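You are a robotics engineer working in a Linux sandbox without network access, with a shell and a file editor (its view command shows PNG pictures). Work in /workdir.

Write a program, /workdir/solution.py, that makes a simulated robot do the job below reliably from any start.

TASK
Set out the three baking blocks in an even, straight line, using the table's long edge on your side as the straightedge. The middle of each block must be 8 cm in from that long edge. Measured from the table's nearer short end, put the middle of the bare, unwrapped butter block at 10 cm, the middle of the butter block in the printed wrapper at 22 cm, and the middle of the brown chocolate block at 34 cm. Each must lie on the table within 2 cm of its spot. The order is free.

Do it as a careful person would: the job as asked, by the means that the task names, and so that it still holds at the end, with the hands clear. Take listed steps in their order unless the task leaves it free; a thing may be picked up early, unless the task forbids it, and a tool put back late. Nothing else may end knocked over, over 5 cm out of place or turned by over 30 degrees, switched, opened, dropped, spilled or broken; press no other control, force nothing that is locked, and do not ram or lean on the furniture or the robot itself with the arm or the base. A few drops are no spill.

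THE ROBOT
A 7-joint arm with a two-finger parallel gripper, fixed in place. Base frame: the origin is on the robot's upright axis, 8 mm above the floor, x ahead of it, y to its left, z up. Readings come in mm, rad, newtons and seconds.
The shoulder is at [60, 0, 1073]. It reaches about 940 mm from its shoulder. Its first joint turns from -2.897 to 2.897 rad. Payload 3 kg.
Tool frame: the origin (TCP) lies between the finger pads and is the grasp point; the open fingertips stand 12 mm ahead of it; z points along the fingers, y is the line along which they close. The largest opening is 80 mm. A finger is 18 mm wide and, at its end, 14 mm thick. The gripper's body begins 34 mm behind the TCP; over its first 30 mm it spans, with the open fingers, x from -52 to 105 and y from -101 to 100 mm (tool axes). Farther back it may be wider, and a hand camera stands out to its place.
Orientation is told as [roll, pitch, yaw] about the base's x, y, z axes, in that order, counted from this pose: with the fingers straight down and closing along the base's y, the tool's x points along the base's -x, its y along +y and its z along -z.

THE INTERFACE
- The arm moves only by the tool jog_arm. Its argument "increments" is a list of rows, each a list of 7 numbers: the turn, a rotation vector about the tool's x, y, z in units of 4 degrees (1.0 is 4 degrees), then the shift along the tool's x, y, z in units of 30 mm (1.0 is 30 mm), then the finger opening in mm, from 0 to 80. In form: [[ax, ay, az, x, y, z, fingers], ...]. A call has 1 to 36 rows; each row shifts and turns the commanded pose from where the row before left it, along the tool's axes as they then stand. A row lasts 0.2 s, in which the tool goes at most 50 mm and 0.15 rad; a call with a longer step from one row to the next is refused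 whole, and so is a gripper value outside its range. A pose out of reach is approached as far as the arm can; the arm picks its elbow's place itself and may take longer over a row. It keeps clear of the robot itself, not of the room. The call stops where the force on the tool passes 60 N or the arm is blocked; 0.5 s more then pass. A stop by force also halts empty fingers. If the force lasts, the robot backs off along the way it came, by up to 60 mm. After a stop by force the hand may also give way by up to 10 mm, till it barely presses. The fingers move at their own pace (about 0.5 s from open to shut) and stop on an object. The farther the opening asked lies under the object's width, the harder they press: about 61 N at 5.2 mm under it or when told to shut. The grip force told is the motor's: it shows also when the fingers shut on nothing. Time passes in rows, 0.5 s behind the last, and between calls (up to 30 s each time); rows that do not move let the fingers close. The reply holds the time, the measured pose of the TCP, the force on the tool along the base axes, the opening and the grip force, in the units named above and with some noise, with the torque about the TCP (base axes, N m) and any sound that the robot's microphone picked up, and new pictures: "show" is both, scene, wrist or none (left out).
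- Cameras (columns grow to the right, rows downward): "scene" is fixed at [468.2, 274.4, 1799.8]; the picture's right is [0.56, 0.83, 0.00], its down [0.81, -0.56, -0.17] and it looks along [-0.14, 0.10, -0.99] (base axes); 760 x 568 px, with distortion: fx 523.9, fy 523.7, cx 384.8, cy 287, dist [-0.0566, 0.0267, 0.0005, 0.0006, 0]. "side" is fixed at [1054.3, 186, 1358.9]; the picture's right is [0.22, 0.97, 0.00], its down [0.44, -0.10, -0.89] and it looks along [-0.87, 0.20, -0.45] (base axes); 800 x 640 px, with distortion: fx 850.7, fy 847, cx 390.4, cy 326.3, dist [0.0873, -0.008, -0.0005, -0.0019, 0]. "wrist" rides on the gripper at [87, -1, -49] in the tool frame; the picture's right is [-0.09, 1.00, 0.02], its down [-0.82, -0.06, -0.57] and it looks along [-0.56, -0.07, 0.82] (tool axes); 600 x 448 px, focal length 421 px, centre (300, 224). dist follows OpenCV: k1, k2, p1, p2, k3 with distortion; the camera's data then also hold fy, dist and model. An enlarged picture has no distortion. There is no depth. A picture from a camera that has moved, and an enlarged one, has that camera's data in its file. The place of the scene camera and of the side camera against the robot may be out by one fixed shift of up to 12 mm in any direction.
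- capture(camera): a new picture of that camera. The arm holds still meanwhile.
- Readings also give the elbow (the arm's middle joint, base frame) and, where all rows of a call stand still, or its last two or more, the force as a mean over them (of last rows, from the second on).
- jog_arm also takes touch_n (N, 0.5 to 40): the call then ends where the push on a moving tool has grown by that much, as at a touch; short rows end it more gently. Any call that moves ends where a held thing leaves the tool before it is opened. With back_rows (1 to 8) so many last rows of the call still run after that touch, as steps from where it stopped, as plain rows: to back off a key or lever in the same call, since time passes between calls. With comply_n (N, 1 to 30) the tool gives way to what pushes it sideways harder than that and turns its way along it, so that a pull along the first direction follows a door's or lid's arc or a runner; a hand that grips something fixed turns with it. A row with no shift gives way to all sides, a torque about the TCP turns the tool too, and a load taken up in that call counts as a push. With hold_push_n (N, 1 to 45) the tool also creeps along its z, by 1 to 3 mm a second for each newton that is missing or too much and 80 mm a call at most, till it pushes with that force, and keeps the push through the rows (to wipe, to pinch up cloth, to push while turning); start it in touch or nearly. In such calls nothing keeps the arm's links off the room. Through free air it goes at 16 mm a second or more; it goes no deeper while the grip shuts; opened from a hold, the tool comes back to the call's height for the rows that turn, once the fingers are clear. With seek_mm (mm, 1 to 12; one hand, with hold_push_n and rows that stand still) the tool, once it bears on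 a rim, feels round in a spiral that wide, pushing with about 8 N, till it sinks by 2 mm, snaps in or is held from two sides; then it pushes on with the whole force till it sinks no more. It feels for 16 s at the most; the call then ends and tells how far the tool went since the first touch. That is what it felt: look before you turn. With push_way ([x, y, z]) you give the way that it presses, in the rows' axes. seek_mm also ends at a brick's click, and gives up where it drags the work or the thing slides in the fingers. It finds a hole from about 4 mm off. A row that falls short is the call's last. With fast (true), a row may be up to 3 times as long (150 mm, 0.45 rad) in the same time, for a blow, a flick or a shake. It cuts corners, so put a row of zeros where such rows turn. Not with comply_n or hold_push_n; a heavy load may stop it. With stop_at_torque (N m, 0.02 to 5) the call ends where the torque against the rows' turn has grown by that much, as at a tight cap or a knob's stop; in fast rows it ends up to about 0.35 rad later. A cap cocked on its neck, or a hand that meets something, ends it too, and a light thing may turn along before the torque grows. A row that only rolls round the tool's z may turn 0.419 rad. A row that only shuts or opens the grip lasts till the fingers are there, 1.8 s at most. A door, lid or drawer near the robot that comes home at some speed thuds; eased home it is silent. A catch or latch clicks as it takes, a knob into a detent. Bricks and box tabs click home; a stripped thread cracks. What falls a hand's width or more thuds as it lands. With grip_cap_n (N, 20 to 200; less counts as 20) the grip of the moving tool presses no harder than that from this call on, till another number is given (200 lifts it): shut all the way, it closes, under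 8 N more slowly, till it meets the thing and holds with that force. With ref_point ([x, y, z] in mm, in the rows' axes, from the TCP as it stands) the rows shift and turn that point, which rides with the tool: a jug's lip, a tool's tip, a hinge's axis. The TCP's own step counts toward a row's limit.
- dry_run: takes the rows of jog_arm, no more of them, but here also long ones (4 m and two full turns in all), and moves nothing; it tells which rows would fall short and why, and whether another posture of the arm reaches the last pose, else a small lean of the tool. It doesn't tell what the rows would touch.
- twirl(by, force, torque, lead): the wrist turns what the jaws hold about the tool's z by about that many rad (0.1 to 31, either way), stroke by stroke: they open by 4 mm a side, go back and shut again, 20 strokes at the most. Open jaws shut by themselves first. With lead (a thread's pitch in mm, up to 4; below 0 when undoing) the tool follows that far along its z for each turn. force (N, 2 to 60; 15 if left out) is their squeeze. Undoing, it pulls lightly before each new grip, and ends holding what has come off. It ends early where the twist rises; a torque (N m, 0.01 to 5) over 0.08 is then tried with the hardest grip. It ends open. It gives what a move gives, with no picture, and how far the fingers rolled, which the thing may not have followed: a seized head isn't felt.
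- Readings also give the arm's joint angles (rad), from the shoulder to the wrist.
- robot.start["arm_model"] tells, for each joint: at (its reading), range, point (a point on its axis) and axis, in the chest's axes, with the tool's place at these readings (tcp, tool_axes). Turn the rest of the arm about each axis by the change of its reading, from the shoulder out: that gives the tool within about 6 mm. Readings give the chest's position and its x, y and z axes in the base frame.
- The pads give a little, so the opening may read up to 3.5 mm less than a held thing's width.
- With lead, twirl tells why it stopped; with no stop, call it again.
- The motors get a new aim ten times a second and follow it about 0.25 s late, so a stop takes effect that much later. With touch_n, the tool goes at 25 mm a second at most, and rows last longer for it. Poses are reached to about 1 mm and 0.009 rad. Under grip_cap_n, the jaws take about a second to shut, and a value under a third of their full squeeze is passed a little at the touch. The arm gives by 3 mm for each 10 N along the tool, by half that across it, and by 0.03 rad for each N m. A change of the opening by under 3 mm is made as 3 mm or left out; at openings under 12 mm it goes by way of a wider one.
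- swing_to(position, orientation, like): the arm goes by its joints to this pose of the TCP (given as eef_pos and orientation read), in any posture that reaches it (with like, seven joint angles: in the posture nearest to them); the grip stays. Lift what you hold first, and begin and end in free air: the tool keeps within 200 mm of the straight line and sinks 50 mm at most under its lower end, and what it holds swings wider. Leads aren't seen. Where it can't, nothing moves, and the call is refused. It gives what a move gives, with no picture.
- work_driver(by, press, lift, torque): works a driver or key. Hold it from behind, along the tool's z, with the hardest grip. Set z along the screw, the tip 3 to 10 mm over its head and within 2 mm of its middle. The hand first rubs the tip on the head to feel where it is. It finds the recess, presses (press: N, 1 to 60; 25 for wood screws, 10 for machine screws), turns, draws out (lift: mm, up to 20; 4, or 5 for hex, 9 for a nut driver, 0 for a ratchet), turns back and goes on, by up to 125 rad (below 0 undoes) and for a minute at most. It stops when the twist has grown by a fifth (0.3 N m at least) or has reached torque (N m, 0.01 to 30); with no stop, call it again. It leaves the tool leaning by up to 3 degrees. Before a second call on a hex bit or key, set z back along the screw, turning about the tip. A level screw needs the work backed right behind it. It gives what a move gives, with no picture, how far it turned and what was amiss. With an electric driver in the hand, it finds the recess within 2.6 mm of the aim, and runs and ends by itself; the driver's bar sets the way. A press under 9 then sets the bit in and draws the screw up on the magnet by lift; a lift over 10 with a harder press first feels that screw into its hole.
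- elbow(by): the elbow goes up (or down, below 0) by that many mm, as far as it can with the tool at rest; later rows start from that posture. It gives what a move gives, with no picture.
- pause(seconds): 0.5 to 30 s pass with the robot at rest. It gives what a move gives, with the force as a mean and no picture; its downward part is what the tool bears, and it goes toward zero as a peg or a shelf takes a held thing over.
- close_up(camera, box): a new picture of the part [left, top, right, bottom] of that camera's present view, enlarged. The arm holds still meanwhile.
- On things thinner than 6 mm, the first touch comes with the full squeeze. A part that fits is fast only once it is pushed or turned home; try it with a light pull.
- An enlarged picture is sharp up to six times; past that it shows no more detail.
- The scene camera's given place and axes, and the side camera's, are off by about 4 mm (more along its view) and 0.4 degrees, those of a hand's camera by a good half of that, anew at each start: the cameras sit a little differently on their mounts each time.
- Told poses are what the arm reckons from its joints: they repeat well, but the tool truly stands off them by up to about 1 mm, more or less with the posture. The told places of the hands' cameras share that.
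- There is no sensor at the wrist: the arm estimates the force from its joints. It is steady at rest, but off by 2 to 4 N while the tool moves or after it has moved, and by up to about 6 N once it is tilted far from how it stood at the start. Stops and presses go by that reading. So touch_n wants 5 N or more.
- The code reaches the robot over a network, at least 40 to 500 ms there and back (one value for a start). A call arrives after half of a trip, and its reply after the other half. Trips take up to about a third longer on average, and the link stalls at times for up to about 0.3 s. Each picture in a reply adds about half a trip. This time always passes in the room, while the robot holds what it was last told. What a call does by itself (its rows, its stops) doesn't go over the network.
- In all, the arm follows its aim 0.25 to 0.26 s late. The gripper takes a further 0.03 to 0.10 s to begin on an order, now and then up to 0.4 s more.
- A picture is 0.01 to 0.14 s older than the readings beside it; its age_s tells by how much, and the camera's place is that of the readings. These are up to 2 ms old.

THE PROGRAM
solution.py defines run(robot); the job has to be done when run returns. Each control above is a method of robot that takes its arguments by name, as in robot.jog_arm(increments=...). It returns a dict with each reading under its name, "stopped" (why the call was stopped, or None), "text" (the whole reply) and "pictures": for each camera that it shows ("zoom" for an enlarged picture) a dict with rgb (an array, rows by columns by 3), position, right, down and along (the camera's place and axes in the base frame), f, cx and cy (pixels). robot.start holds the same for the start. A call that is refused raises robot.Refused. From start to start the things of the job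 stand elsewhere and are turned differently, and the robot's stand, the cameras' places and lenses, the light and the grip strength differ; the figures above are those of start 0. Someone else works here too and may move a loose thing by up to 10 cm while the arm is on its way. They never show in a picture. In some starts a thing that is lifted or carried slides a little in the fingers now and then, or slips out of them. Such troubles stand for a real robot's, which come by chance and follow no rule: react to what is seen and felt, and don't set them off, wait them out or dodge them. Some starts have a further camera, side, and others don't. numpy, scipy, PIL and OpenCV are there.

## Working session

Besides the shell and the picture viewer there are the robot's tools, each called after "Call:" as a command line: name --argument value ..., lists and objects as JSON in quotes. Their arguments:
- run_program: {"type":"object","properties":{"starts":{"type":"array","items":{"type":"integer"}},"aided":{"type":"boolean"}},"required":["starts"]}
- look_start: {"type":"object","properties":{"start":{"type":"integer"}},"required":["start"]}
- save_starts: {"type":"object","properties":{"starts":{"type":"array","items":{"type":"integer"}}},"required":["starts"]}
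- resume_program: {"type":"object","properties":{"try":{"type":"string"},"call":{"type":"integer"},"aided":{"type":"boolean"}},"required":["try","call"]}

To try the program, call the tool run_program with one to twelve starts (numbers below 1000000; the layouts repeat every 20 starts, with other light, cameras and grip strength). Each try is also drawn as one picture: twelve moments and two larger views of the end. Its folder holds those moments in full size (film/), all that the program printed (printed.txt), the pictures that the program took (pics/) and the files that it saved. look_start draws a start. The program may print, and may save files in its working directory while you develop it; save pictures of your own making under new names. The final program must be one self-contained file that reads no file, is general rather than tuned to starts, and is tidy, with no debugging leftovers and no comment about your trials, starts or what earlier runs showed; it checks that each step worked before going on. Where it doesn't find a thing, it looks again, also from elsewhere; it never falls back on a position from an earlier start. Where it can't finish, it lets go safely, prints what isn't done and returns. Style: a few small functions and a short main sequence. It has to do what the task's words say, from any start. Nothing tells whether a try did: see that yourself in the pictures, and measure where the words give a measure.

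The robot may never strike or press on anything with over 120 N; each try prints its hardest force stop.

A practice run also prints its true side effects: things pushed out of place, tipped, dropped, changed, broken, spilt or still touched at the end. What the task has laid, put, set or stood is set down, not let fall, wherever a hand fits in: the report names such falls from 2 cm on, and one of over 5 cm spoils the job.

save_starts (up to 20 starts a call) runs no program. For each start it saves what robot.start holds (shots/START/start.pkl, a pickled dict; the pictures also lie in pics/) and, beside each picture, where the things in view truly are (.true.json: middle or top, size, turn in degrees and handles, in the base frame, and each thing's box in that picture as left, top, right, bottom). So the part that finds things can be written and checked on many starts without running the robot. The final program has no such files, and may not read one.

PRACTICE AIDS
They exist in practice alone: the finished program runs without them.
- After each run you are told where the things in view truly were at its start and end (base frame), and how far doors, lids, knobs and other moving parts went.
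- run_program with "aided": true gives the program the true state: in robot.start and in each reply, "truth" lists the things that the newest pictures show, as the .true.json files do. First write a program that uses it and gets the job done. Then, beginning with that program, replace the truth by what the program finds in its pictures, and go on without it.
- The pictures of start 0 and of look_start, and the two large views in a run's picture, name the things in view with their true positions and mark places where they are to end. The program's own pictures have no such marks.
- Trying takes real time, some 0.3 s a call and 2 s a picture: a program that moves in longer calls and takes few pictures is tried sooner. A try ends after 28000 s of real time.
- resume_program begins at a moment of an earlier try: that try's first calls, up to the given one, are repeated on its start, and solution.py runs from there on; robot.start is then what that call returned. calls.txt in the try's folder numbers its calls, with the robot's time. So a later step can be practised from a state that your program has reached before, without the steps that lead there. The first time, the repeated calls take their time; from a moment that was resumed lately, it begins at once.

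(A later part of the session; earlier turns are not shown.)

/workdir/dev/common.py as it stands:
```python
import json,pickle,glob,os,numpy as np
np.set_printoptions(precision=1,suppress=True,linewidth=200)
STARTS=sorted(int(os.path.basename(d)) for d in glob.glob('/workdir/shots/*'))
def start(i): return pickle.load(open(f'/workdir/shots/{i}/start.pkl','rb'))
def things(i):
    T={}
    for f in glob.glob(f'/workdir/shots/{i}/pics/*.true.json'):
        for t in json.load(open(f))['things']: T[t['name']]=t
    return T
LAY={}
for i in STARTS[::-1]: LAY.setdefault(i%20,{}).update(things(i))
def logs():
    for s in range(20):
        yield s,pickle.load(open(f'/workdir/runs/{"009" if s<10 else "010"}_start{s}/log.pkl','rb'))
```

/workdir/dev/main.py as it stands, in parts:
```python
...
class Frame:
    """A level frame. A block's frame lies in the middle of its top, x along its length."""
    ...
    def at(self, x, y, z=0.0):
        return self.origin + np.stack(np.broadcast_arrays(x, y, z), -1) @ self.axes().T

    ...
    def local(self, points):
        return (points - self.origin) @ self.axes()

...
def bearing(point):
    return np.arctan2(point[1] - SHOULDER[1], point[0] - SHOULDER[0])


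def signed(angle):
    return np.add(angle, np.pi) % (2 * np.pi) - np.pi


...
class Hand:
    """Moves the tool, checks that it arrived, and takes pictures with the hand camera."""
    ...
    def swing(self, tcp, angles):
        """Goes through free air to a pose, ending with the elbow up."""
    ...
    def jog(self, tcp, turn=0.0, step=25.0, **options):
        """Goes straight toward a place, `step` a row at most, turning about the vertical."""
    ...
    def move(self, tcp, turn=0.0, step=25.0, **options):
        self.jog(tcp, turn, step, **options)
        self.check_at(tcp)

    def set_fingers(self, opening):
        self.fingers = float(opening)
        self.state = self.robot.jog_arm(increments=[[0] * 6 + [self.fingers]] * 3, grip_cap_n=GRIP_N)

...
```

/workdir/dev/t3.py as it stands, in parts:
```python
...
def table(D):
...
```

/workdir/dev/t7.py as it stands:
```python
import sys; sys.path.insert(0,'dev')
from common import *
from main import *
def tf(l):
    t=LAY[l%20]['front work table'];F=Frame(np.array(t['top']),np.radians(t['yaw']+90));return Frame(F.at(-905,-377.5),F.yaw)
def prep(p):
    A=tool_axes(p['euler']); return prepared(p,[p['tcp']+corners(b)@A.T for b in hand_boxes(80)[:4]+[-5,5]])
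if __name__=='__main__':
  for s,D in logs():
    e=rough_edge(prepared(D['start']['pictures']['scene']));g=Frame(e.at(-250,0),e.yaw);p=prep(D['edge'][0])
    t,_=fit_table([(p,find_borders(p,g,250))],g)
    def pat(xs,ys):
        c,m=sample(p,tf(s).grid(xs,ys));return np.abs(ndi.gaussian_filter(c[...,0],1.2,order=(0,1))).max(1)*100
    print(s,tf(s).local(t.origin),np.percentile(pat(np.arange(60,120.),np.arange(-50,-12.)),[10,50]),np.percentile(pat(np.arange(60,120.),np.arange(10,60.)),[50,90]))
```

Call:
run_program --starts '[0,1,3,4,6,8,9,11]' --aided true

```text
start 0: the program ran to its end; ended at 131 s after 76 calls; force stops 0; side effects: none; picture: runs/019_start0/film.png
truly, at the start (base frame, mm): opened butter block middle [384.0, 411.0, 911.0], turned 103.0 degrees; butter block middle [616.0, 286.0, 913.0], turned -137.0 degrees; chocolate block middle [481.0, 554.0, 892.0], turned -137.0 degrees
truly, at the end (base frame, mm): opened butter block middle [384.0, 411.0, 911.0], turned 103.0 degrees; butter block middle [616.0, 286.0, 913.0], turned -137.0 degrees; chocolate block middle [481.0, 554.0, 892.0], turned -137.0 degrees; steel measuring cup middle [778.0, 280.0, 912.0], turned -62.0 degrees
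butter block 60:60.6/11.2 60:60.8/7.3 60:59.0/51.6 60:59.0/51.6 60:60.8/6.5 60:58.8/52.1 60:60.8/6.6 60:58.8/51.9 59:60.3/14.5 58:59.8/24.4 60:60.8/7.1 58.5:60.1/19.3
   lifted 60.1 19.8 -4.7 11.0 0
opened butter block 60:59.8/10.7 60:60.6/5.5 60:60.6/5.8 60:60.6/6.5 60:60.6/6.2 60:60.6/6.4 60:60.6/5.7 60:60.6/6.4 59:60.1/9.1 58:59.3/14.5 60:59.8/10.5 58.5:59.5/13.3
   lifted 59.5 12.9 -1.9 11.0 0

start 1: the program ran to its end; ended at 113 s after 76 calls; force stops 0; side effects: none; picture: runs/019_start1/film.png
truly, at the start (base frame, mm): opened butter block middle [558.0, 470.0, 924.0], turned -150.0 degrees; butter block middle [593.0, 338.0, 926.0], turned -132.0 degrees; chocolate block middle [339.0, 695.0, 905.0], turned -132.0 degrees
truly, at the end (base frame, mm): opened butter block middle [557.0, 470.0, 924.0], turned -150.0 degrees; butter block middle [592.0, 338.0, 926.0], turned -132.0 degrees; chocolate block middle [339.0, 695.0, 905.0], turned -132.0 degrees; balloon whisk middle [722.0, 639.0, 935.0], turned -54.0 degrees; steel measuring cup middle [803.0, 329.0, 926.0], turned -14.0 degrees; white chopping board middle [850.0, 649.0, 902.0], turned -42.0 degrees
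butter block 60:60.6/2.3 60:60.3/3.4 60:60.6/2.5 60:60.3/3.7 60:60.6/2.3 60:60.3/3.3 60:60.6/2.8 60:60.3/3.3 59:60.0/4.5 58:59.4/6.8 60:60.3/3.6 58.5:59.4/7.6
   lifted 59.4 7.0 -4.5 12.0 0
opened butter block 60:60.9/3.9 60:60.9/4.5 60:60.9/4.3 60:60.9/4.3 60:60.9/4.6 60:60.9/4.5 60:60.9/4.3 60:60.9/4.5 59:60.3/7.6 58:60.0/9.5 60:60.9/4.4 58.5:59.7/10.2
   lifted 59.7 10.7 -4.7 12.0 0

start 3: the program ran to its end; ended at 119 s after 76 calls; force stops 0; side effects: none; picture: runs/019_start3/film.png
truly, at the start (base frame, mm): opened butter block middle [514.0, 368.0, 918.0], turned 103.0 degrees; butter block middle [609.0, 327.0, 920.0], turned -129.0 degrees; chocolate block middle [529.0, 600.0, 899.0], turned -129.0 degrees
truly, at the end (base frame, mm): opened butter block middle [514.0, 368.0, 918.0], turned 103.0 degrees; butter block middle [609.0, 327.0, 920.0], turned -129.0 degrees; chocolate block middle [529.0, 600.0, 899.0], turned -129.0 degrees; steel measuring cup middle [782.0, 412.0, 920.0], turned -23.0 degrees; balloon whisk middle [741.0, 647.0, 930.0], turned -51.0 degrees
butter block 60:60.7/3.5 60:60.7/4.1 60:60.7/4.3 60:60.7/4.4 60:60.7/4.6 60:60.7/4.6 60:60.7/3.9 60:60.7/3.9 59:59.9/7.0 58:59.9/8.8 60:60.7/4.1 58.5:59.6/10.5
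   lifted 59.6 10.8 -5.9 12.0 0
opened butter block 60:61.0/6.9 60:61.0/5.7 60:61.0/5.0 60:61.0/5.4 60:61.0/5.2 60:61.0/5.9 60:61.0/5.7 60:61.0/5.3 59:60.7/8.7 58:59.9/16.4 60:61.0/6.0 58.5:60.3/13.5
   lifted 60.3 13.3 -2.4 12.0 0

start 4: the program ran to its end; ended at 112 s after 76 calls; force stops 0; side effects: none; picture: runs/019_start4/film.png
truly, at the start (base frame, mm): opened butter block middle [489.0, 368.0, 915.0], turned 109.0 degrees; butter block middle [623.0, 285.0, 917.0], turned -128.0 degrees; chocolate block middle [415.0, 680.0, 896.0], turned -128.0 degrees
truly, at the end (base frame, mm): opened butter block middle [489.0, 368.0, 915.0], turned 109.0 degrees; butter block middle [623.0, 285.0, 917.0], turned -128.0 degrees; chocolate block middle [415.0, 680.0, 896.0], turned -128.0 degrees; steel measuring cup middle [701.0, 471.0, 916.0], turned 1.0 degrees; balloon whisk middle [694.0, 711.0, 926.0], turned -50.0 degrees
butter block 60:60.5/1.9 60:60.5/1.5 60:60.5/2.2 60:60.5/2.2 60:60.5/2.2 60:60.5/1.8 60:60.5/1.8 60:60.5/1.9 59:59.8/3.3 58:59.1/6.0 60:60.5/2.5 58.5:59.1/5.2
   lifted 59.1 4.7 -5.6 12.0 0
opened butter block 60:60.1/0.1 60:60.2/1.7 60:60.2/0.8 60:60.1/0.9 60:60.2/0.8 60:60.1/0.6 60:60.2/0.9 60:60.2/0.9 59:59.1/0.9 58:58.2/1.5 60:60.3/1.3 58.5:58.2/1.4
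   lifted 58.2 1.8 -2.0 11.0 0

start 6: the program ran to its end; ended at 102 s after 76 calls; force stops 0; side effects: none; picture: runs/019_start6/film.png
truly, at the start (base frame, mm): opened butter block middle [538.0, 443.0, 912.0], turned -24.0 degrees; front work table top [1050.0, 228.0, 883.0], turned -131.0 degrees; butter block middle [627.0, 346.0, 914.0], turned -131.0 degrees; chocolate block middle [418.0, 714.0, 893.0], turned -131.0 degrees
truly, at the end (base frame, mm): opened butter block middle [537.0, 441.0, 912.0], turned -24.0 degrees; front work table top [1050.0, 228.0, 883.0], turned -131.0 degrees; butter block middle [627.0, 346.0, 914.0], turned -131.0 degrees; chocolate block middle [418.0, 714.0, 893.0], turned -131.0 degrees; balloon whisk middle [750.0, 596.0, 923.0], turned -53.0 degrees; steel measuring cup middle [817.0, 318.0, 914.0], turned -28.0 degrees; white chopping board middle [877.0, 610.0, 890.0], turned -41.0 degrees
butter block 60:61.4/4.4 60:61.4/4.3 60:61.4/3.9 60:61.2/4.3 60:61.2/3.8 60:61.2/3.6 60:61.2/4.6 60:61.2/4.1 59:60.8/6.5 58:60.5/8.8 60:61.1/5.4 58.5:60.6/8.3
   lifted 60.6 8.5 -6.3 12.0 0
opened butter block 60:59.8/1.2 60:60.1/0.5 60:60.2/1.0 60:60.3/0.8 60:60.3/1.3 60:60.2/0.3 60:60.3/1.1 60:60.2/0.9 59:59.4/1.6 58:58.5/1.0 60:60.1/1.3 58.5:58.4/1.0
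   lifted 58.5 2.0 -0.9 0.0 0

start 8: the program ran to its end; ended at 104 s after 76 calls; force stops 0; side effects: none; picture: runs/019_start8/film.png
truly, at the start (base frame, mm): opened butter block middle [571.0, 315.0, 909.0], turned 14.0 degrees; front work table top [1049.0, 329.0, 881.0], turned -128.0 degrees; butter block middle [722.0, 259.0, 911.0], turned -128.0 degrees; chocolate block middle [353.0, 657.0, 890.0], turned -128.0 degrees
truly, at the end (base frame, mm): opened butter block middle [571.0, 314.0, 909.0], turned 14.0 degrees; front work table top [1049.0, 329.0, 881.0], turned -128.0 degrees; butter block middle [722.0, 258.0, 911.0], turned -128.0 degrees; chocolate block middle [353.0, 657.0, 890.0], turned -128.0 degrees; steel measuring cup middle [756.0, 434.0, 911.0], turned -53.0 degrees; balloon whisk middle [733.0, 684.0, 921.0], turned -50.0 degrees
butter block 60:61.2/6.8 60:61.2/7.2 60:61.2/7.2 60:61.2/6.9 60:61.2/6.7 60:61.2/7.0 60:61.2/6.7 60:61.2/7.3 59:60.9/11.1 58:60.5/14.8 60:61.2/8.0 58.5:60.5/15.2
   lifted 60.5 15.0 -5.3 13.0 0
opened butter block 60:60.2/2.7 60:60.5/2.5 60:60.5/2.3 60:60.5/1.9 60:60.5/2.6 60:60.5/2.7 60:60.5/2.9 60:60.5/2.6 59:59.8/4.3 58:58.8/7.1 60:60.5/2.6 58.5:59.1/5.9
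   lifted 59.1 5.8 -3.4 12.0 0

start 9: the program ran to its end; ended at 107 s after 76 calls; force stops 0; side effects: butter broken; picture: runs/019_start9/film.png
truly, at the start (base frame, mm): opened butter block middle [607.0, 492.0, 919.0], turned -83.0 degrees; butter block middle [505.0, 293.0, 921.0], turned -134.0 degrees; chocolate block middle [451.0, 783.0, 900.0], turned -134.0 degrees
truly, at the end (base frame, mm): opened butter block middle [607.0, 492.0, 919.0], turned -83.0 degrees; butter block middle [529.0, 350.0, 921.0], turned -134.0 degrees; chocolate block middle [451.0, 783.0, 900.0], turned -134.0 degrees; balloon whisk middle [786.0, 598.0, 930.0], turned -56.0 degrees; steel measuring cup middle [797.0, 335.0, 921.0], turned -12.0 degrees; white chopping board middle [914.0, 603.0, 897.0], turned -44.0 degrees
butter block 60:60.1/0.1 60:59.9/0.2 60:59.9/0.0 60:59.9/0.0 60:59.9/0.0 60:59.9/0.1 60:59.9/0.0 60:59.9/0.1 59:59.0/0.0 58:58.0/0.2 60:59.9/0.0 58.5:58.0/0.1
   lifted 58.0 0.1 -4.5 0.0 0
opened butter block 60:59.8/5.7 60:60.5/2.9 60:59.6/6.3 60:59.6/6.3 60:60.3/3.6 60:59.8/5.7 60:60.5/3.0 60:59.8/5.9 59:59.8/5.1 58:58.9/9.0 60:60.5/2.7 58.5:59.4/6.6
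   lifted 59.4 6.8 -4.6 12.0 0

start 11: the program ran to its end; ended at 99 s after 76 calls; force stops 0; side effects: none; picture: runs/019_start11/film.png
truly, at the start (base frame, mm): opened butter block middle [570.0, 275.0, 914.0], turned 123.0 degrees; butter block middle [681.0, 342.0, 916.0], turned -130.0 degrees; chocolate block middle [591.0, 591.0, 895.0], turned -130.0 degrees
truly, at the end (base frame, mm): opened butter block middle [571.0, 274.0, 914.0], turned 123.0 degrees; butter block middle [682.0, 343.0, 916.0], turned -130.0 degrees; chocolate block middle [591.0, 591.0, 895.0], turned -130.0 degrees; steel measuring cup middle [838.0, 387.0, 916.0], turned -34.0 degrees; balloon whisk middle [771.0, 661.0, 925.0], turned -52.0 degrees
butter block 60:61.3/7.3 60:61.3/7.5 60:61.3/7.9 60:61.3/7.2 60:61.3/7.7 60:61.3/8.0 60:61.3/7.2 60:61.3/7.1 59:60.9/11.2 58:60.7/16.7 60:61.1/8.5 58.5:60.7/15.8
   lifted 60.7 15.6 -5.9 12.0 0
opened butter block 60:60.1/1.6 60:60.3/1.8 60:60.3/0.8 60:60.3/1.7 60:60.3/1.6 60:60.3/0.8 60:60.3/1.3 60:60.3/1.3 59:59.2/2.4 58:58.6/3.2 60:59.8/1.7 58.5:57.3/6.1
   lifted 57.3 5.3 -3.8 12.0 0
```

```bash
cd /workdir && head -24 runs/019_start9/calls.txt | cut -c1-200; ls runs/019_start9/film runs/019_start9/pics; sed -n 8,34p runs/019_start0/calls.txt | cut -c1-150
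```

```text
1 2.7 s swing_to
2 4.3 s jog_arm
3 6.5 s pause
4 6.6 s capture
5 7.9 s jog_arm
6 10.1 s pause
7 10.2 s capture
8 13.7 s jog_arm
9 14.6 s jog_arm
10 15.8 s jog_arm
11 16.8 s jog_arm
12 17.8 s jog_arm
13 18.9 s jog_arm
14 19.9 s jog_arm
15 21.0 s jog_arm
16 22.0 s jog_arm
17 23.1 s jog_arm
18 24.1 s jog_arm
19 25.2 s jog_arm
20 26.2 s jog_arm
21 27.3 s jog_arm
22 28.3 s jog_arm
23 29.4 s jog_arm
24 30.4 s jog_arm
runs/019_start9/film:
00_0s.png
01_14s.png
02_19s.png
03_29s.png
04_40s.png
05_54s.png
06_60s.png
07_72s.png
08_82s.png
09_94s.png
10_100s.png
11_107s.png

runs/019_start9/pics:
000_scene.json
000_scene.png
000_side.json
000_side.png
000_wrist.json
000_wrist.png
005_wrist.json
005_wrist.png
008_wrist.json
008_wrist.png
043_wrist.json
043_wrist.png
052_wrist.json
052_wrist.png
055_wrist.json
055_wrist.png
090_wrist.json
090_wrist.png
8 15.9 s jog_arm
9 17.0 s jog_arm
10 18.8 s jog_arm
11 20.1 s jog_arm
12 21.4 s jog_arm
13 22.7 s jog_arm
14 24.7 s jog_arm
15 26.0 s jog_arm
16 27.4 s jog_arm
17 28.7 s jog_arm
18 30.4 s jog_arm
19 31.5 s jog_arm
20 33.1 s jog_arm
21 34.4 s jog_arm
22 35.7 s jog_arm
23 37.0 s jog_arm
24 38.5 s jog_arm
25 39.8 s jog_arm
26 41.2 s jog_arm
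27 42.5 s jog_arm
28 44.1 s jog_arm
29 45.4 s jog_arm
30 46.7 s jog_arm
31 48.1 s jog_arm
32 49.6 s jog_arm
33 51.3 s jog_arm
34 58.2 s pause
```

View /workdir/runs/019_start9/film.png

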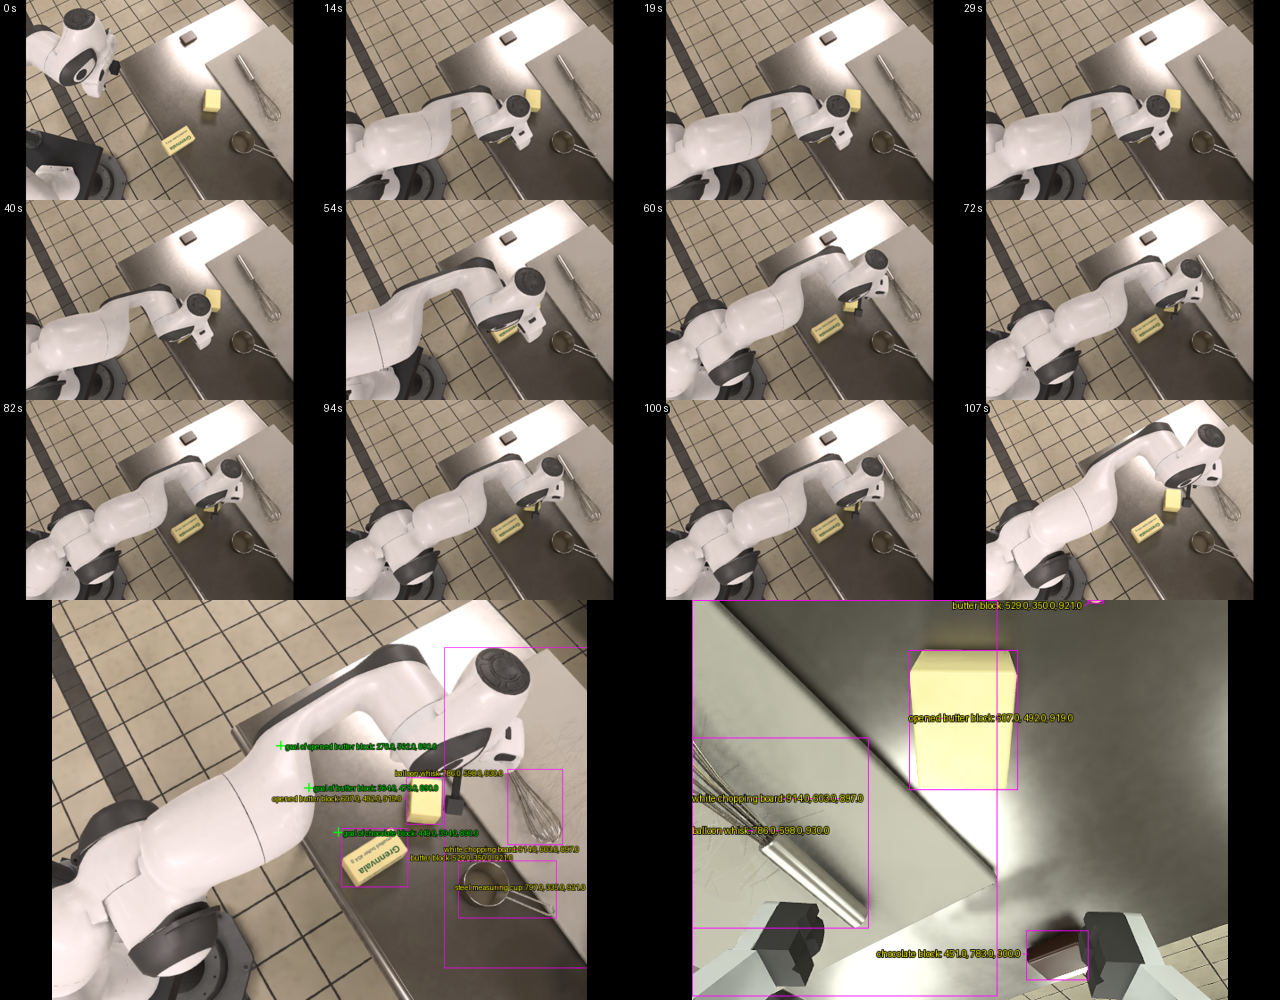

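```bash
cd /workdir && python3 - <<'E'
import cv2,numpy as np
ims=[cv2.resize(cv2.imread(f'runs/019_start9/pics/{n}_wrist.png'),(500,373)) for n in ('005','008','043')]
cv2.imwrite('dev/a.png',np.hstack(ims))
E
```

```text
(no output)
```

View /workdir/dev/a.png

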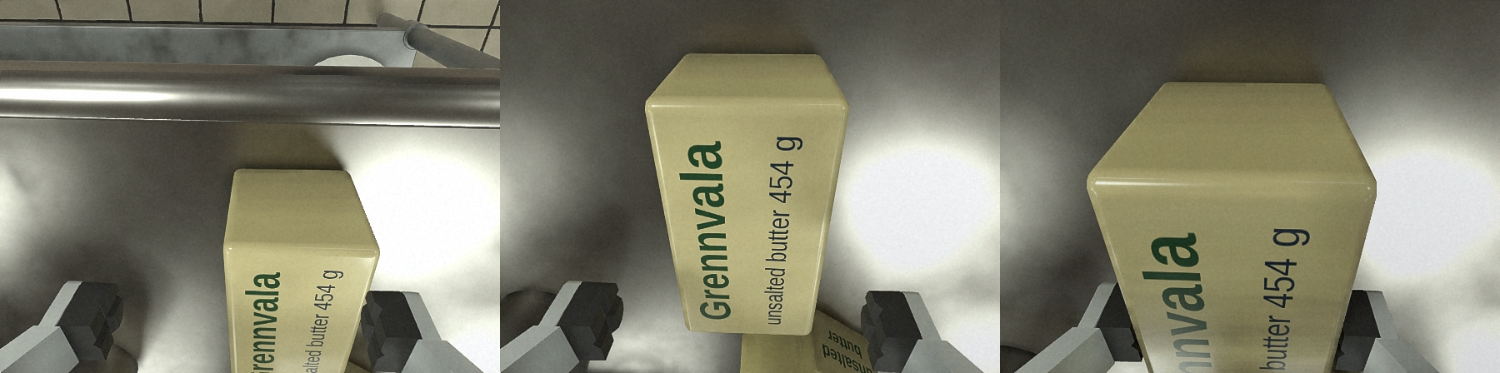

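```bash
cd /workdir && cat > dev/exp_grip2.py <<'E'

def run(robot):
    hand = Hand(robot); f = open('grip.txt', 'w')
    T = {t['name']: t for t in robot.start['truth']}
    def upd(): T.update({t['name']: t for t in robot.capture(camera='wrist')['truth']})
    for name in ('butter block', 'opened butter block'):
        for rep in range(2):
            t = T[name]; top = np.array([*t['centre'][:2], t['foot_top_z'][1]])
            yaw = np.radians(t['yaw']); yaw = bearing(top) + 0.3 + signed(2 * (yaw - bearing(top) - 0.3)) / 2
            if rep == 0: hand.swing(top + [0, 0, 150], (0, 0, yaw))
            hand.move(top + [0, 0, 35], signed(yaw - hand.state['orientation'][2])); robot.pause(seconds=1.5); upd()
        hand.move(top - [0, 0, 20], step=4, touch_n=6)
        for pat in PATS:
            out = []
            for i in range(N):
                for o in pat: s = robot.jog_arm(increments=[[0] * 6 + [o]])
                out.append(f"{s['opening']}/{s['finger_force']}")
            print(name[:4], pat, *out, file=f, flush=True)
        hand.set_fingers(80); hand.move(top + [0, 0, 150])
N = 14
PATS = [(65, 62, 59), (63, 59.8), (66, 60), (80, 58.5), (80, 60)]
E
cat dev/main.py dev/exp_grip2.py | sed 's/, grip_cap_n=GRIP_N//' > solution.py
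```

```text
(no output)
```

Call:
run_program --starts '[0,5,12]' --aided true

```text
start 0: the program ran to its end; ended at 471 s after 328 calls; force stops 0; side effects: none; picture: runs/020_start0/film.png
truly, at the start (base frame, mm): opened butter block middle [384.0, 411.0, 911.0], turned 103.0 degrees; butter block middle [616.0, 286.0, 913.0], turned -137.0 degrees; chocolate block middle [481.0, 554.0, 892.0], turned -137.0 degrees
truly, at the end (base frame, mm): opened butter block middle [387.0, 412.0, 911.0], turned 103.0 degrees; butter block middle [617.0, 286.0, 913.0], turned -137.0 degrees; chocolate block middle [481.0, 554.0, 892.0], turned -137.0 degrees; steel measuring cup middle [778.0, 280.0, 912.0], turned -62.0 degrees

start 5: the program ran to its end; ended at 468 s after 328 calls; force stops 0; side effects: none; picture: runs/020_start5/film.png
truly, at the start (base frame, mm): opened butter block middle [562.0, 416.0, 914.0], turned -113.0 degrees; butter block middle [522.0, 246.0, 916.0], turned -132.0 degrees; chocolate block middle [320.0, 724.0, 895.0], turned -132.0 degrees
truly, at the end (base frame, mm): opened butter block middle [562.0, 417.0, 914.0], turned -113.0 degrees; butter block middle [521.0, 245.0, 916.0], turned -132.0 degrees; chocolate block middle [320.0, 724.0, 895.0], turned -132.0 degrees; steel measuring cup middle [720.0, 379.0, 916.0], turned -12.0 degrees; balloon whisk middle [709.0, 615.0, 926.0], turned -54.0 degrees; white chopping board middle [836.0, 626.0, 892.0], turned -42.0 degrees

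start 12: the program ran to its end; ended at 429 s after 328 calls; force stops 0; side effects: butter cut broken; picture: runs/020_start12/film.png
truly, at the start (base frame, mm): opened butter block middle [581.0, 206.0, 921.0], turned -5.0 degrees; front work table top [1049.0, 118.0, 892.0], turned -136.0 degrees; butter block middle [699.0, 100.0, 923.0], turned -136.0 degrees; chocolate block middle [470.0, 577.0, 902.0], turned -136.0 degrees
truly, at the end (base frame, mm): opened butter block middle [581.0, 206.0, 921.0], turned -5.0 degrees; front work table top [1049.0, 118.0, 892.0], turned -136.0 degrees; butter block middle [698.0, 101.0, 923.0], turned -137.0 degrees; chocolate block middle [470.0, 577.0, 902.0], turned -136.0 degrees; steel measuring cup middle [780.0, 277.0, 922.0], turned -31.0 degrees; balloon whisk middle [787.0, 515.0, 932.0], turned -58.0 degrees
```

```bash
cd /workdir && tail -n 20 runs/020_start*/grip.txt
```

```text
==> runs/020_start0/grip.txt <==
butt (65, 62, 59) 60.6/17.1 60.6/19.2 60.6/18.7 60.6/19.9 60.6/19.1 60.6/19.5 60.6/19.3 60.6/19.4 60.6/19.1 60.6/19.4 60.6/19.0 60.6/19.4 60.6/19.0 60.6/19.0
butt (63, 59.8) 60.8/14.0 60.8/12.6 60.6/14.8 60.6/14.9 60.8/13.9 60.8/12.8 60.8/14.5 60.8/14.5 60.8/13.6 60.6/15.8 60.8/14.5 60.6/15.5 60.3/22.9 60.8/14.2
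butt (66, 60) 61.1/8.0 58.8/52.0 60.6/6.3 60.8/6.3 60.8/5.5 60.8/6.2 60.8/6.0 60.8/5.5 60.8/6.0 60.8/7.0 60.8/6.3 60.8/5.9 60.8/6.5 60.8/6.5
butt (80, 58.5) 59.8/19.4 59.8/20.2 59.8/19.4 59.8/20.2 60.1/17.3 60.1/17.1 60.1/16.9 60.1/16.8 60.1/17.7 60.1/16.7 60.1/16.7 60.1/17.0 60.1/16.8 60.1/17.0
butt (80, 60) 58.8/52.0 60.6/6.5 60.8/6.7 60.8/5.9 60.8/5.8 60.8/6.3 60.8/6.4 60.8/6.0 60.8/6.1 60.8/6.4 60.8/5.9 60.8/6.0 60.8/6.0 60.8/6.0
open (65, 62, 59) 57.2/47.8 59.8/11.1 57.2/48.1 57.2/47.9 57.2/47.0 57.2/47.3 57.2/48.1 60.1/8.9 59.5/12.9 57.2/47.6 59.8/11.1 57.2/48.1 60.1/9.4 60.1/9.3
open (63, 59.8) 60.1/9.6 57.2/45.0 60.3/7.1 60.6/6.5 59.8/11.6 59.8/9.9 60.1/9.4 57.2/45.2 57.2/44.0 60.3/7.3 60.6/6.5 60.6/6.5 60.6/6.0 60.1/8.8
open (66, 60) 59.8/11.1 60.3/7.9 60.1/8.7 60.1/8.8 60.1/9.0 60.3/8.3 59.8/10.6 60.1/9.3 60.3/7.8 59.8/10.7 60.1/9.1 60.1/8.7 59.8/11.3 60.6/5.6
open (80, 58.5) 56.9/49.4 59.8/10.6 59.3/12.7 59.8/10.8 56.9/49.0 59.3/12.9 59.8/10.8 59.5/12.1 59.8/11.2 59.8/9.9 59.5/9.4 59.8/9.6 59.3/11.6 59.5/9.8
open (80, 60) 60.6/5.1 59.5/10.0 60.3/5.7 59.8/9.0 60.6/4.8 60.6/5.6 59.5/10.3 60.6/5.2 59.5/10.6 60.6/5.3 59.8/9.0 60.6/4.9 60.3/5.3 59.8/8.7

==> runs/020_start12/grip.txt <==
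butt (65, 62, 59) 61.2/17.4 61.2/14.4 61.2/15.4 61.2/17.6 61.2/15.4 61.2/15.1 61.2/14.7 61.2/17.7 61.2/14.7 61.2/15.5 61.2/18.5 61.2/15.5 61.2/14.7 61.2/17.2
butt (63, 59.8) 61.6/11.4 61.6/10.9 61.6/11.1 61.6/10.9 61.6/11.1 61.6/11.6 61.6/11.3 61.6/11.5 61.6/11.7 61.6/11.3 61.6/11.3 61.6/11.0 61.6/11.1 61.6/10.9
butt (66, 60) 61.6/10.9 61.6/11.1 61.6/10.9 61.6/10.6 61.6/10.1 61.6/11.0 61.6/11.7 61.6/10.7 61.6/11.0 61.6/11.2 61.6/10.8 61.6/10.2 61.6/10.7 61.6/10.4
butt (80, 58.5) 61.2/19.2 61.2/19.5 61.2/19.2 61.2/19.6 61.2/19.9 61.2/19.7 61.2/19.8 61.2/19.5 61.2/20.3 61.2/19.5 61.2/19.9 61.2/19.7 61.2/19.8 61.2/19.6
butt (80, 60) 61.6/10.2 61.6/11.2 61.6/10.5 61.6/10.9 61.6/10.7 61.6/10.8 61.6/11.0 61.6/10.8 61.6/11.4 61.6/11.1 61.6/11.7 61.6/11.3 61.6/10.9 61.6/11.1
open (65, 62, 59) 58.1/6.4 59.3/0.2 59.3/0.1 59.3/0.1 59.3/0.0 59.3/0.0 59.3/0.1 59.3/0.2 59.3/0.0 59.3/0.1 59.3/0.0 59.3/0.1 59.3/0.1 59.3/0.1
open (63, 59.8) 59.3/0.0 59.3/0.1 59.3/0.1 59.3/0.1 59.3/0.1 59.3/0.1 59.3/0.0 59.3/0.1 59.3/0.0 59.3/0.1 59.3/0.0 59.3/0.0 59.3/0.2 59.3/0.0
open (66, 60) 60.4/0.0 60.4/0.1 60.4/0.0 60.4/0.1 60.4/0.0 60.4/0.1 60.4/0.0 60.4/0.1 60.4/0.0 60.4/0.0 60.4/0.0 60.4/0.2 60.4/0.1 60.4/0.1
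open (80, 58.5) 58.1/0.0 58.1/0.1 58.1/0.0 58.1/0.2 58.1/0.0 58.1/0.0 58.1/0.0 58.1/0.0 58.1/0.0 58.1/0.1 58.1/0.0 58.1/0.0 58.1/0.1 58.1/0.1
open (80, 60) 60.0/0.1 60.0/0.0 60.0/0.1 60.0/0.0 60.0/0.0 60.0/0.1 60.0/0.1 60.0/0.0 60.0/0.0 60.0/0.0 60.0/0.1 60.0/0.0 60.0/0.1 60.0/0.0

==> runs/020_start5/grip.txt <==
butt (65, 62, 59) 60.9/9.8 60.9/9.2 60.9/10.0 60.9/10.1 60.9/9.4 60.9/9.5 60.9/10.1 60.9/9.5 60.9/10.0 60.9/9.4 60.9/9.7 60.9/9.4 60.9/9.5 60.9/10.1
butt (63, 59.8) 61.1/7.2 61.1/4.7 61.3/6.2 61.1/5.4 61.1/6.1 61.1/6.4 61.1/6.2 61.1/5.5 61.1/6.3 61.1/5.7 61.1/6.0 61.1/5.8 61.1/6.1 61.1/6.2
butt (66, 60) 61.1/5.6 61.3/5.1 61.3/5.0 61.3/5.0 61.3/5.4 61.3/5.3 61.3/5.3 61.3/5.4 61.1/5.3 61.3/5.5 61.3/5.0 61.1/5.0 61.3/5.4 61.3/5.0
butt (80, 58.5) 60.5/13.5 60.5/13.2 60.5/13.3 60.5/13.2 60.5/13.2 60.5/13.3 60.5/13.6 60.5/12.7 60.5/13.3 60.5/12.7 60.5/13.2 60.5/13.0 60.5/12.6 60.5/13.0
butt (80, 60) 61.1/5.8 61.1/6.2 61.1/6.0 61.1/6.0 61.1/6.1 61.1/6.4 61.1/6.7 61.1/5.9 61.1/5.9 61.1/6.4 61.1/6.4 61.1/6.4 61.1/6.4 61.1/6.2
open (65, 62, 59) 59.8/4.1 59.6/4.4 59.6/4.4 59.6/4.5 59.6/4.1 59.6/4.8 59.6/4.3 59.6/4.7 59.6/4.6 59.6/4.6 59.6/5.0 59.6/5.1 59.6/5.0 59.6/4.8
open (63, 59.8) 60.3/3.4 59.0/6.1 59.0/6.0 58.8/6.6 60.1/3.6 59.0/7.2 58.4/9.4 60.1/4.1 58.8/6.8 60.5/3.2 60.1/3.6 58.8/7.2 60.5/3.2 60.1/3.2
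open (66, 60) 60.7/2.4 60.3/3.1 58.4/9.4 59.0/6.8 60.5/2.8 60.3/3.4 58.8/6.9 60.5/2.9 59.2/5.5 59.0/5.9 60.7/2.7 60.3/3.6 58.8/6.6 60.5/2.7
open (80, 58.5) 59.2/6.3 59.2/5.6 59.0/6.0 59.2/5.6 59.0/6.3 59.0/6.1 59.0/6.7 59.0/6.3 59.2/6.2 59.2/6.4 59.0/6.1 59.0/6.5 59.0/6.0 59.2/5.9
open (80, 60) 60.5/1.9 60.5/2.5 60.5/2.7 60.5/2.6 60.5/2.5 60.5/2.6 60.5/2.3 60.3/3.8 60.5/2.6 60.1/3.4 60.5/2.4 60.5/2.4 60.5/2.3 60.5/2.6
```

```bash
cd /workdir && python3 - <<'E'
import sys; sys.path.insert(0,'dev')
from t7 import *
tabs=[(LAY[l]['butter block']['centre'][:2],tf(l).origin.round(1).tolist(),round(float(tf(l).yaw),4)) for l in range(20)]
open('dev/exp_slide.py','w').write(f'''
TABS={tabs}
'''+'''
np.set_printoptions(precision=1, suppress=True)
def run(robot):
    hand = Hand(robot); f = open('slide.txt', 'w')
    T = {t['name']: t for t in robot.start['truth']}
    _, o, y = min(TABS, key=lambda t: np.linalg.norm(np.subtract(t[0], T['butter block']['centre'][:2]))); table = Frame(np.array(o), y)
    def upd(): T.update({t['name']: t for t in robot.capture(camera='wrist')['truth']})
    def tell(what):
        upd(); t = T[name]; s = hand.state; yaw = s['orientation'][2]
        print(name[:4], what, Frame(hand.tcp, yaw).local(np.array(t['centre']))[:2], 'dyaw', round(np.degrees(signed(2 * (np.radians(t['yaw']) - yaw)) / 2)), 'tilt', t['tilt'], s['opening'], s['finger_force'], s['ft_force'], (s['stopped'] or '')[:18], file=f, flush=True)
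    for name, u, gap in (('opened butter block', 100, GAP), ('butter block', 220, GAP)):
        for rep in range(2):
            t = T[name]; top = np.array([*t['centre'][:2], t['foot_top_z'][1]])
            goal = table.at(u, 80); goal[2] = top[2] - 21
            d = goal - top; head = np.arctan2(d[1], d[0]) + np.pi / 2
            head = bearing(top) + 0.3 + signed(2 * (head - bearing(top) - 0.3)) / 2
            yaw = head + signed(2 * (np.radians(t['yaw']) - head)) / 2
            if rep == 0: hand.swing(top + [0, 0, 150], (0, 0, yaw))
            hand.move(top + [0, 0, 35], signed(yaw - hand.state['orientation'][2])); hand.set_fingers(gap); upd()
        hand.move(top - [0, 0, 21], step=4, touch_n=6); tell('down')
        hand.jog(hand.tcp, head - yaw, touch_n=10); tell(f'turn {np.degrees(head - yaw):.0f}')
        a = hand.tcp
        for k in (0.1, 0.5, 1): hand.jog(a + k * (goal - a), step=5, touch_n=10); tell(f'push {k * np.linalg.norm(goal - a):.0f}')
        turn = signed(2 * (table.yaw + np.pi / 2 - head)) / 2
        hand.jog(hand.tcp, turn, touch_n=10); tell(f'turn {np.degrees(turn):.0f}')
        hand.jog(hand.tcp, 1.0, touch_n=10); tell('turn 57')
        hand.jog(hand.tcp, -1.0, touch_n=10); tell('turn -57')
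        hand.set_fingers(80); hand.move(hand.tcp + [0, 0, 150])
GAP = 68
''')
E
cat dev/main.py dev/exp_slide.py | sed 's/, grip_cap_n=GRIP_N//' > solution.py
```

```text
(no output)
```

Call:
run_program --starts '[0,1,4,5,6,8,9,12]' --aided true

```text
start 0: the simulator could not run this start; take another

start 1: the program ran to its end; ended at 87 s after 51 calls; force stops 0; side effects: none; picture: runs/021_start1/film.png
truly, at the start (base frame, mm): opened butter block middle [558.0, 470.0, 924.0], turned -150.0 degrees; butter block middle [593.0, 338.0, 926.0], turned -132.0 degrees; chocolate block middle [339.0, 695.0, 905.0], turned -132.0 degrees
truly, at the end (base frame, mm): opened butter block middle [211.0, 576.0, 924.0], turned -118.0 degrees; butter block middle [301.0, 498.0, 926.0], turned -91.0 degrees; chocolate block middle [339.0, 695.0, 905.0], turned -132.0 degrees

start 4: the program ran to its end; ended at 94 s after 52 calls; force stops 0; side effects: none; picture: runs/021_start4/film.png
truly, at the start (base frame, mm): opened butter block middle [489.0, 368.0, 915.0], turned 109.0 degrees; butter block middle [623.0, 285.0, 917.0], turned -128.0 degrees; chocolate block middle [415.0, 680.0, 896.0], turned -128.0 degrees
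truly, at the end (base frame, mm): opened butter block middle [194.0, 624.0, 915.0], turned 67.0 degrees; butter block middle [288.0, 545.0, 917.0], turned -112.0 degrees; chocolate block middle [415.0, 680.0, 896.0], turned -128.0 degrees; steel measuring cup middle [701.0, 471.0, 916.0], turned 1.0 degrees

start 5: the program ran to its end; ended at 102 s after 51 calls; force stops 0; side effects: none; picture: runs/021_start5/film.png
truly, at the start (base frame, mm): opened butter block middle [562.0, 416.0, 914.0], turned -113.0 degrees; butter block middle [522.0, 246.0, 916.0], turned -132.0 degrees; chocolate block middle [320.0, 724.0, 895.0], turned -132.0 degrees
truly, at the end (base frame, mm): opened butter block middle [203.0, 554.0, 914.0], turned -119.0 degrees; butter block middle [291.0, 480.0, 916.0], turned -90.0 degrees; chocolate block middle [320.0, 724.0, 895.0], turned -132.0 degrees; steel measuring cup middle [720.0, 379.0, 916.0], turned -12.0 degrees

start 6: the program ran to its end; ended at 79 s after 50 calls; force stops 0; side effects: none; picture: runs/021_start6/film.png
truly, at the start (base frame, mm): opened butter block middle [538.0, 443.0, 912.0], turned -24.0 degrees; front work table top [1050.0, 228.0, 883.0], turned -131.0 degrees; butter block middle [627.0, 346.0, 914.0], turned -131.0 degrees; chocolate block middle [418.0, 714.0, 893.0], turned -131.0 degrees
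truly, at the end (base frame, mm): opened butter block middle [249.0, 536.0, 912.0], turned -116.0 degrees; front work table top [1050.0, 228.0, 883.0], turned -131.0 degrees; butter block middle [337.0, 456.0, 914.0], turned -91.0 degrees; chocolate block middle [418.0, 714.0, 893.0], turned -131.0 degrees

start 8: the program ran to its end; ended at 89 s after 53 calls; force stops 0; side effects: none; picture: runs/021_start8/film.png
truly, at the start (base frame, mm): opened butter block middle [571.0, 315.0, 909.0], turned 14.0 degrees; front work table top [1049.0, 329.0, 881.0], turned -128.0 degrees; butter block middle [722.0, 259.0, 911.0], turned -128.0 degrees; chocolate block middle [353.0, 657.0, 890.0], turned -128.0 degrees
truly, at the end (base frame, mm): opened butter block middle [239.0, 600.0, 909.0], turned 66.0 degrees; front work table top [1049.0, 329.0, 881.0], turned -128.0 degrees; butter block middle [328.0, 519.0, 911.0], turned -114.0 degrees; chocolate block middle [353.0, 657.0, 890.0], turned -128.0 degrees; steel measuring cup middle [756.0, 434.0, 911.0], turned -53.0 degrees

start 9: the program ran to its end; ended at 76 s after 50 calls; force stops 0; side effects: none; picture: runs/021_start9/film.png
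truly, at the start (base frame, mm): opened butter block middle [607.0, 492.0, 919.0], turned -83.0 degrees; butter block middle [505.0, 293.0, 921.0], turned -134.0 degrees; chocolate block middle [451.0, 783.0, 900.0], turned -134.0 degrees
truly, at the end (base frame, mm): opened butter block middle [276.0, 558.0, 919.0], turned -130.0 degrees; butter block middle [362.0, 473.0, 921.0], turned -92.0 degrees; chocolate block middle [451.0, 783.0, 900.0], turned -134.0 degrees; steel measuring cup middle [797.0, 335.0, 921.0], turned -12.0 degrees

start 12: the program ran to its end; ended at 106 s after 53 calls; force stops 0; side effects: none; picture: runs/021_start12/film.png
truly, at the start (base frame, mm): opened butter block middle [581.0, 206.0, 921.0], turned -5.0 degrees; front work table top [1049.0, 118.0, 892.0], turned -136.0 degrees; butter block middle [699.0, 100.0, 923.0], turned -136.0 degrees; chocolate block middle [470.0, 577.0, 902.0], turned -136.0 degrees
truly, at the end (base frame, mm): opened butter block middle [274.0, 488.0, 921.0], turned 57.0 degrees; front work table top [1049.0, 118.0, 892.0], turned -136.0 degrees; butter block middle [359.0, 404.0, 923.0], turned -95.0 degrees; chocolate block middle [470.0, 577.0, 902.0], turned -136.0 degrees; steel measuring cup middle [780.0, 277.0, 922.0], turned -31.0 degrees
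```

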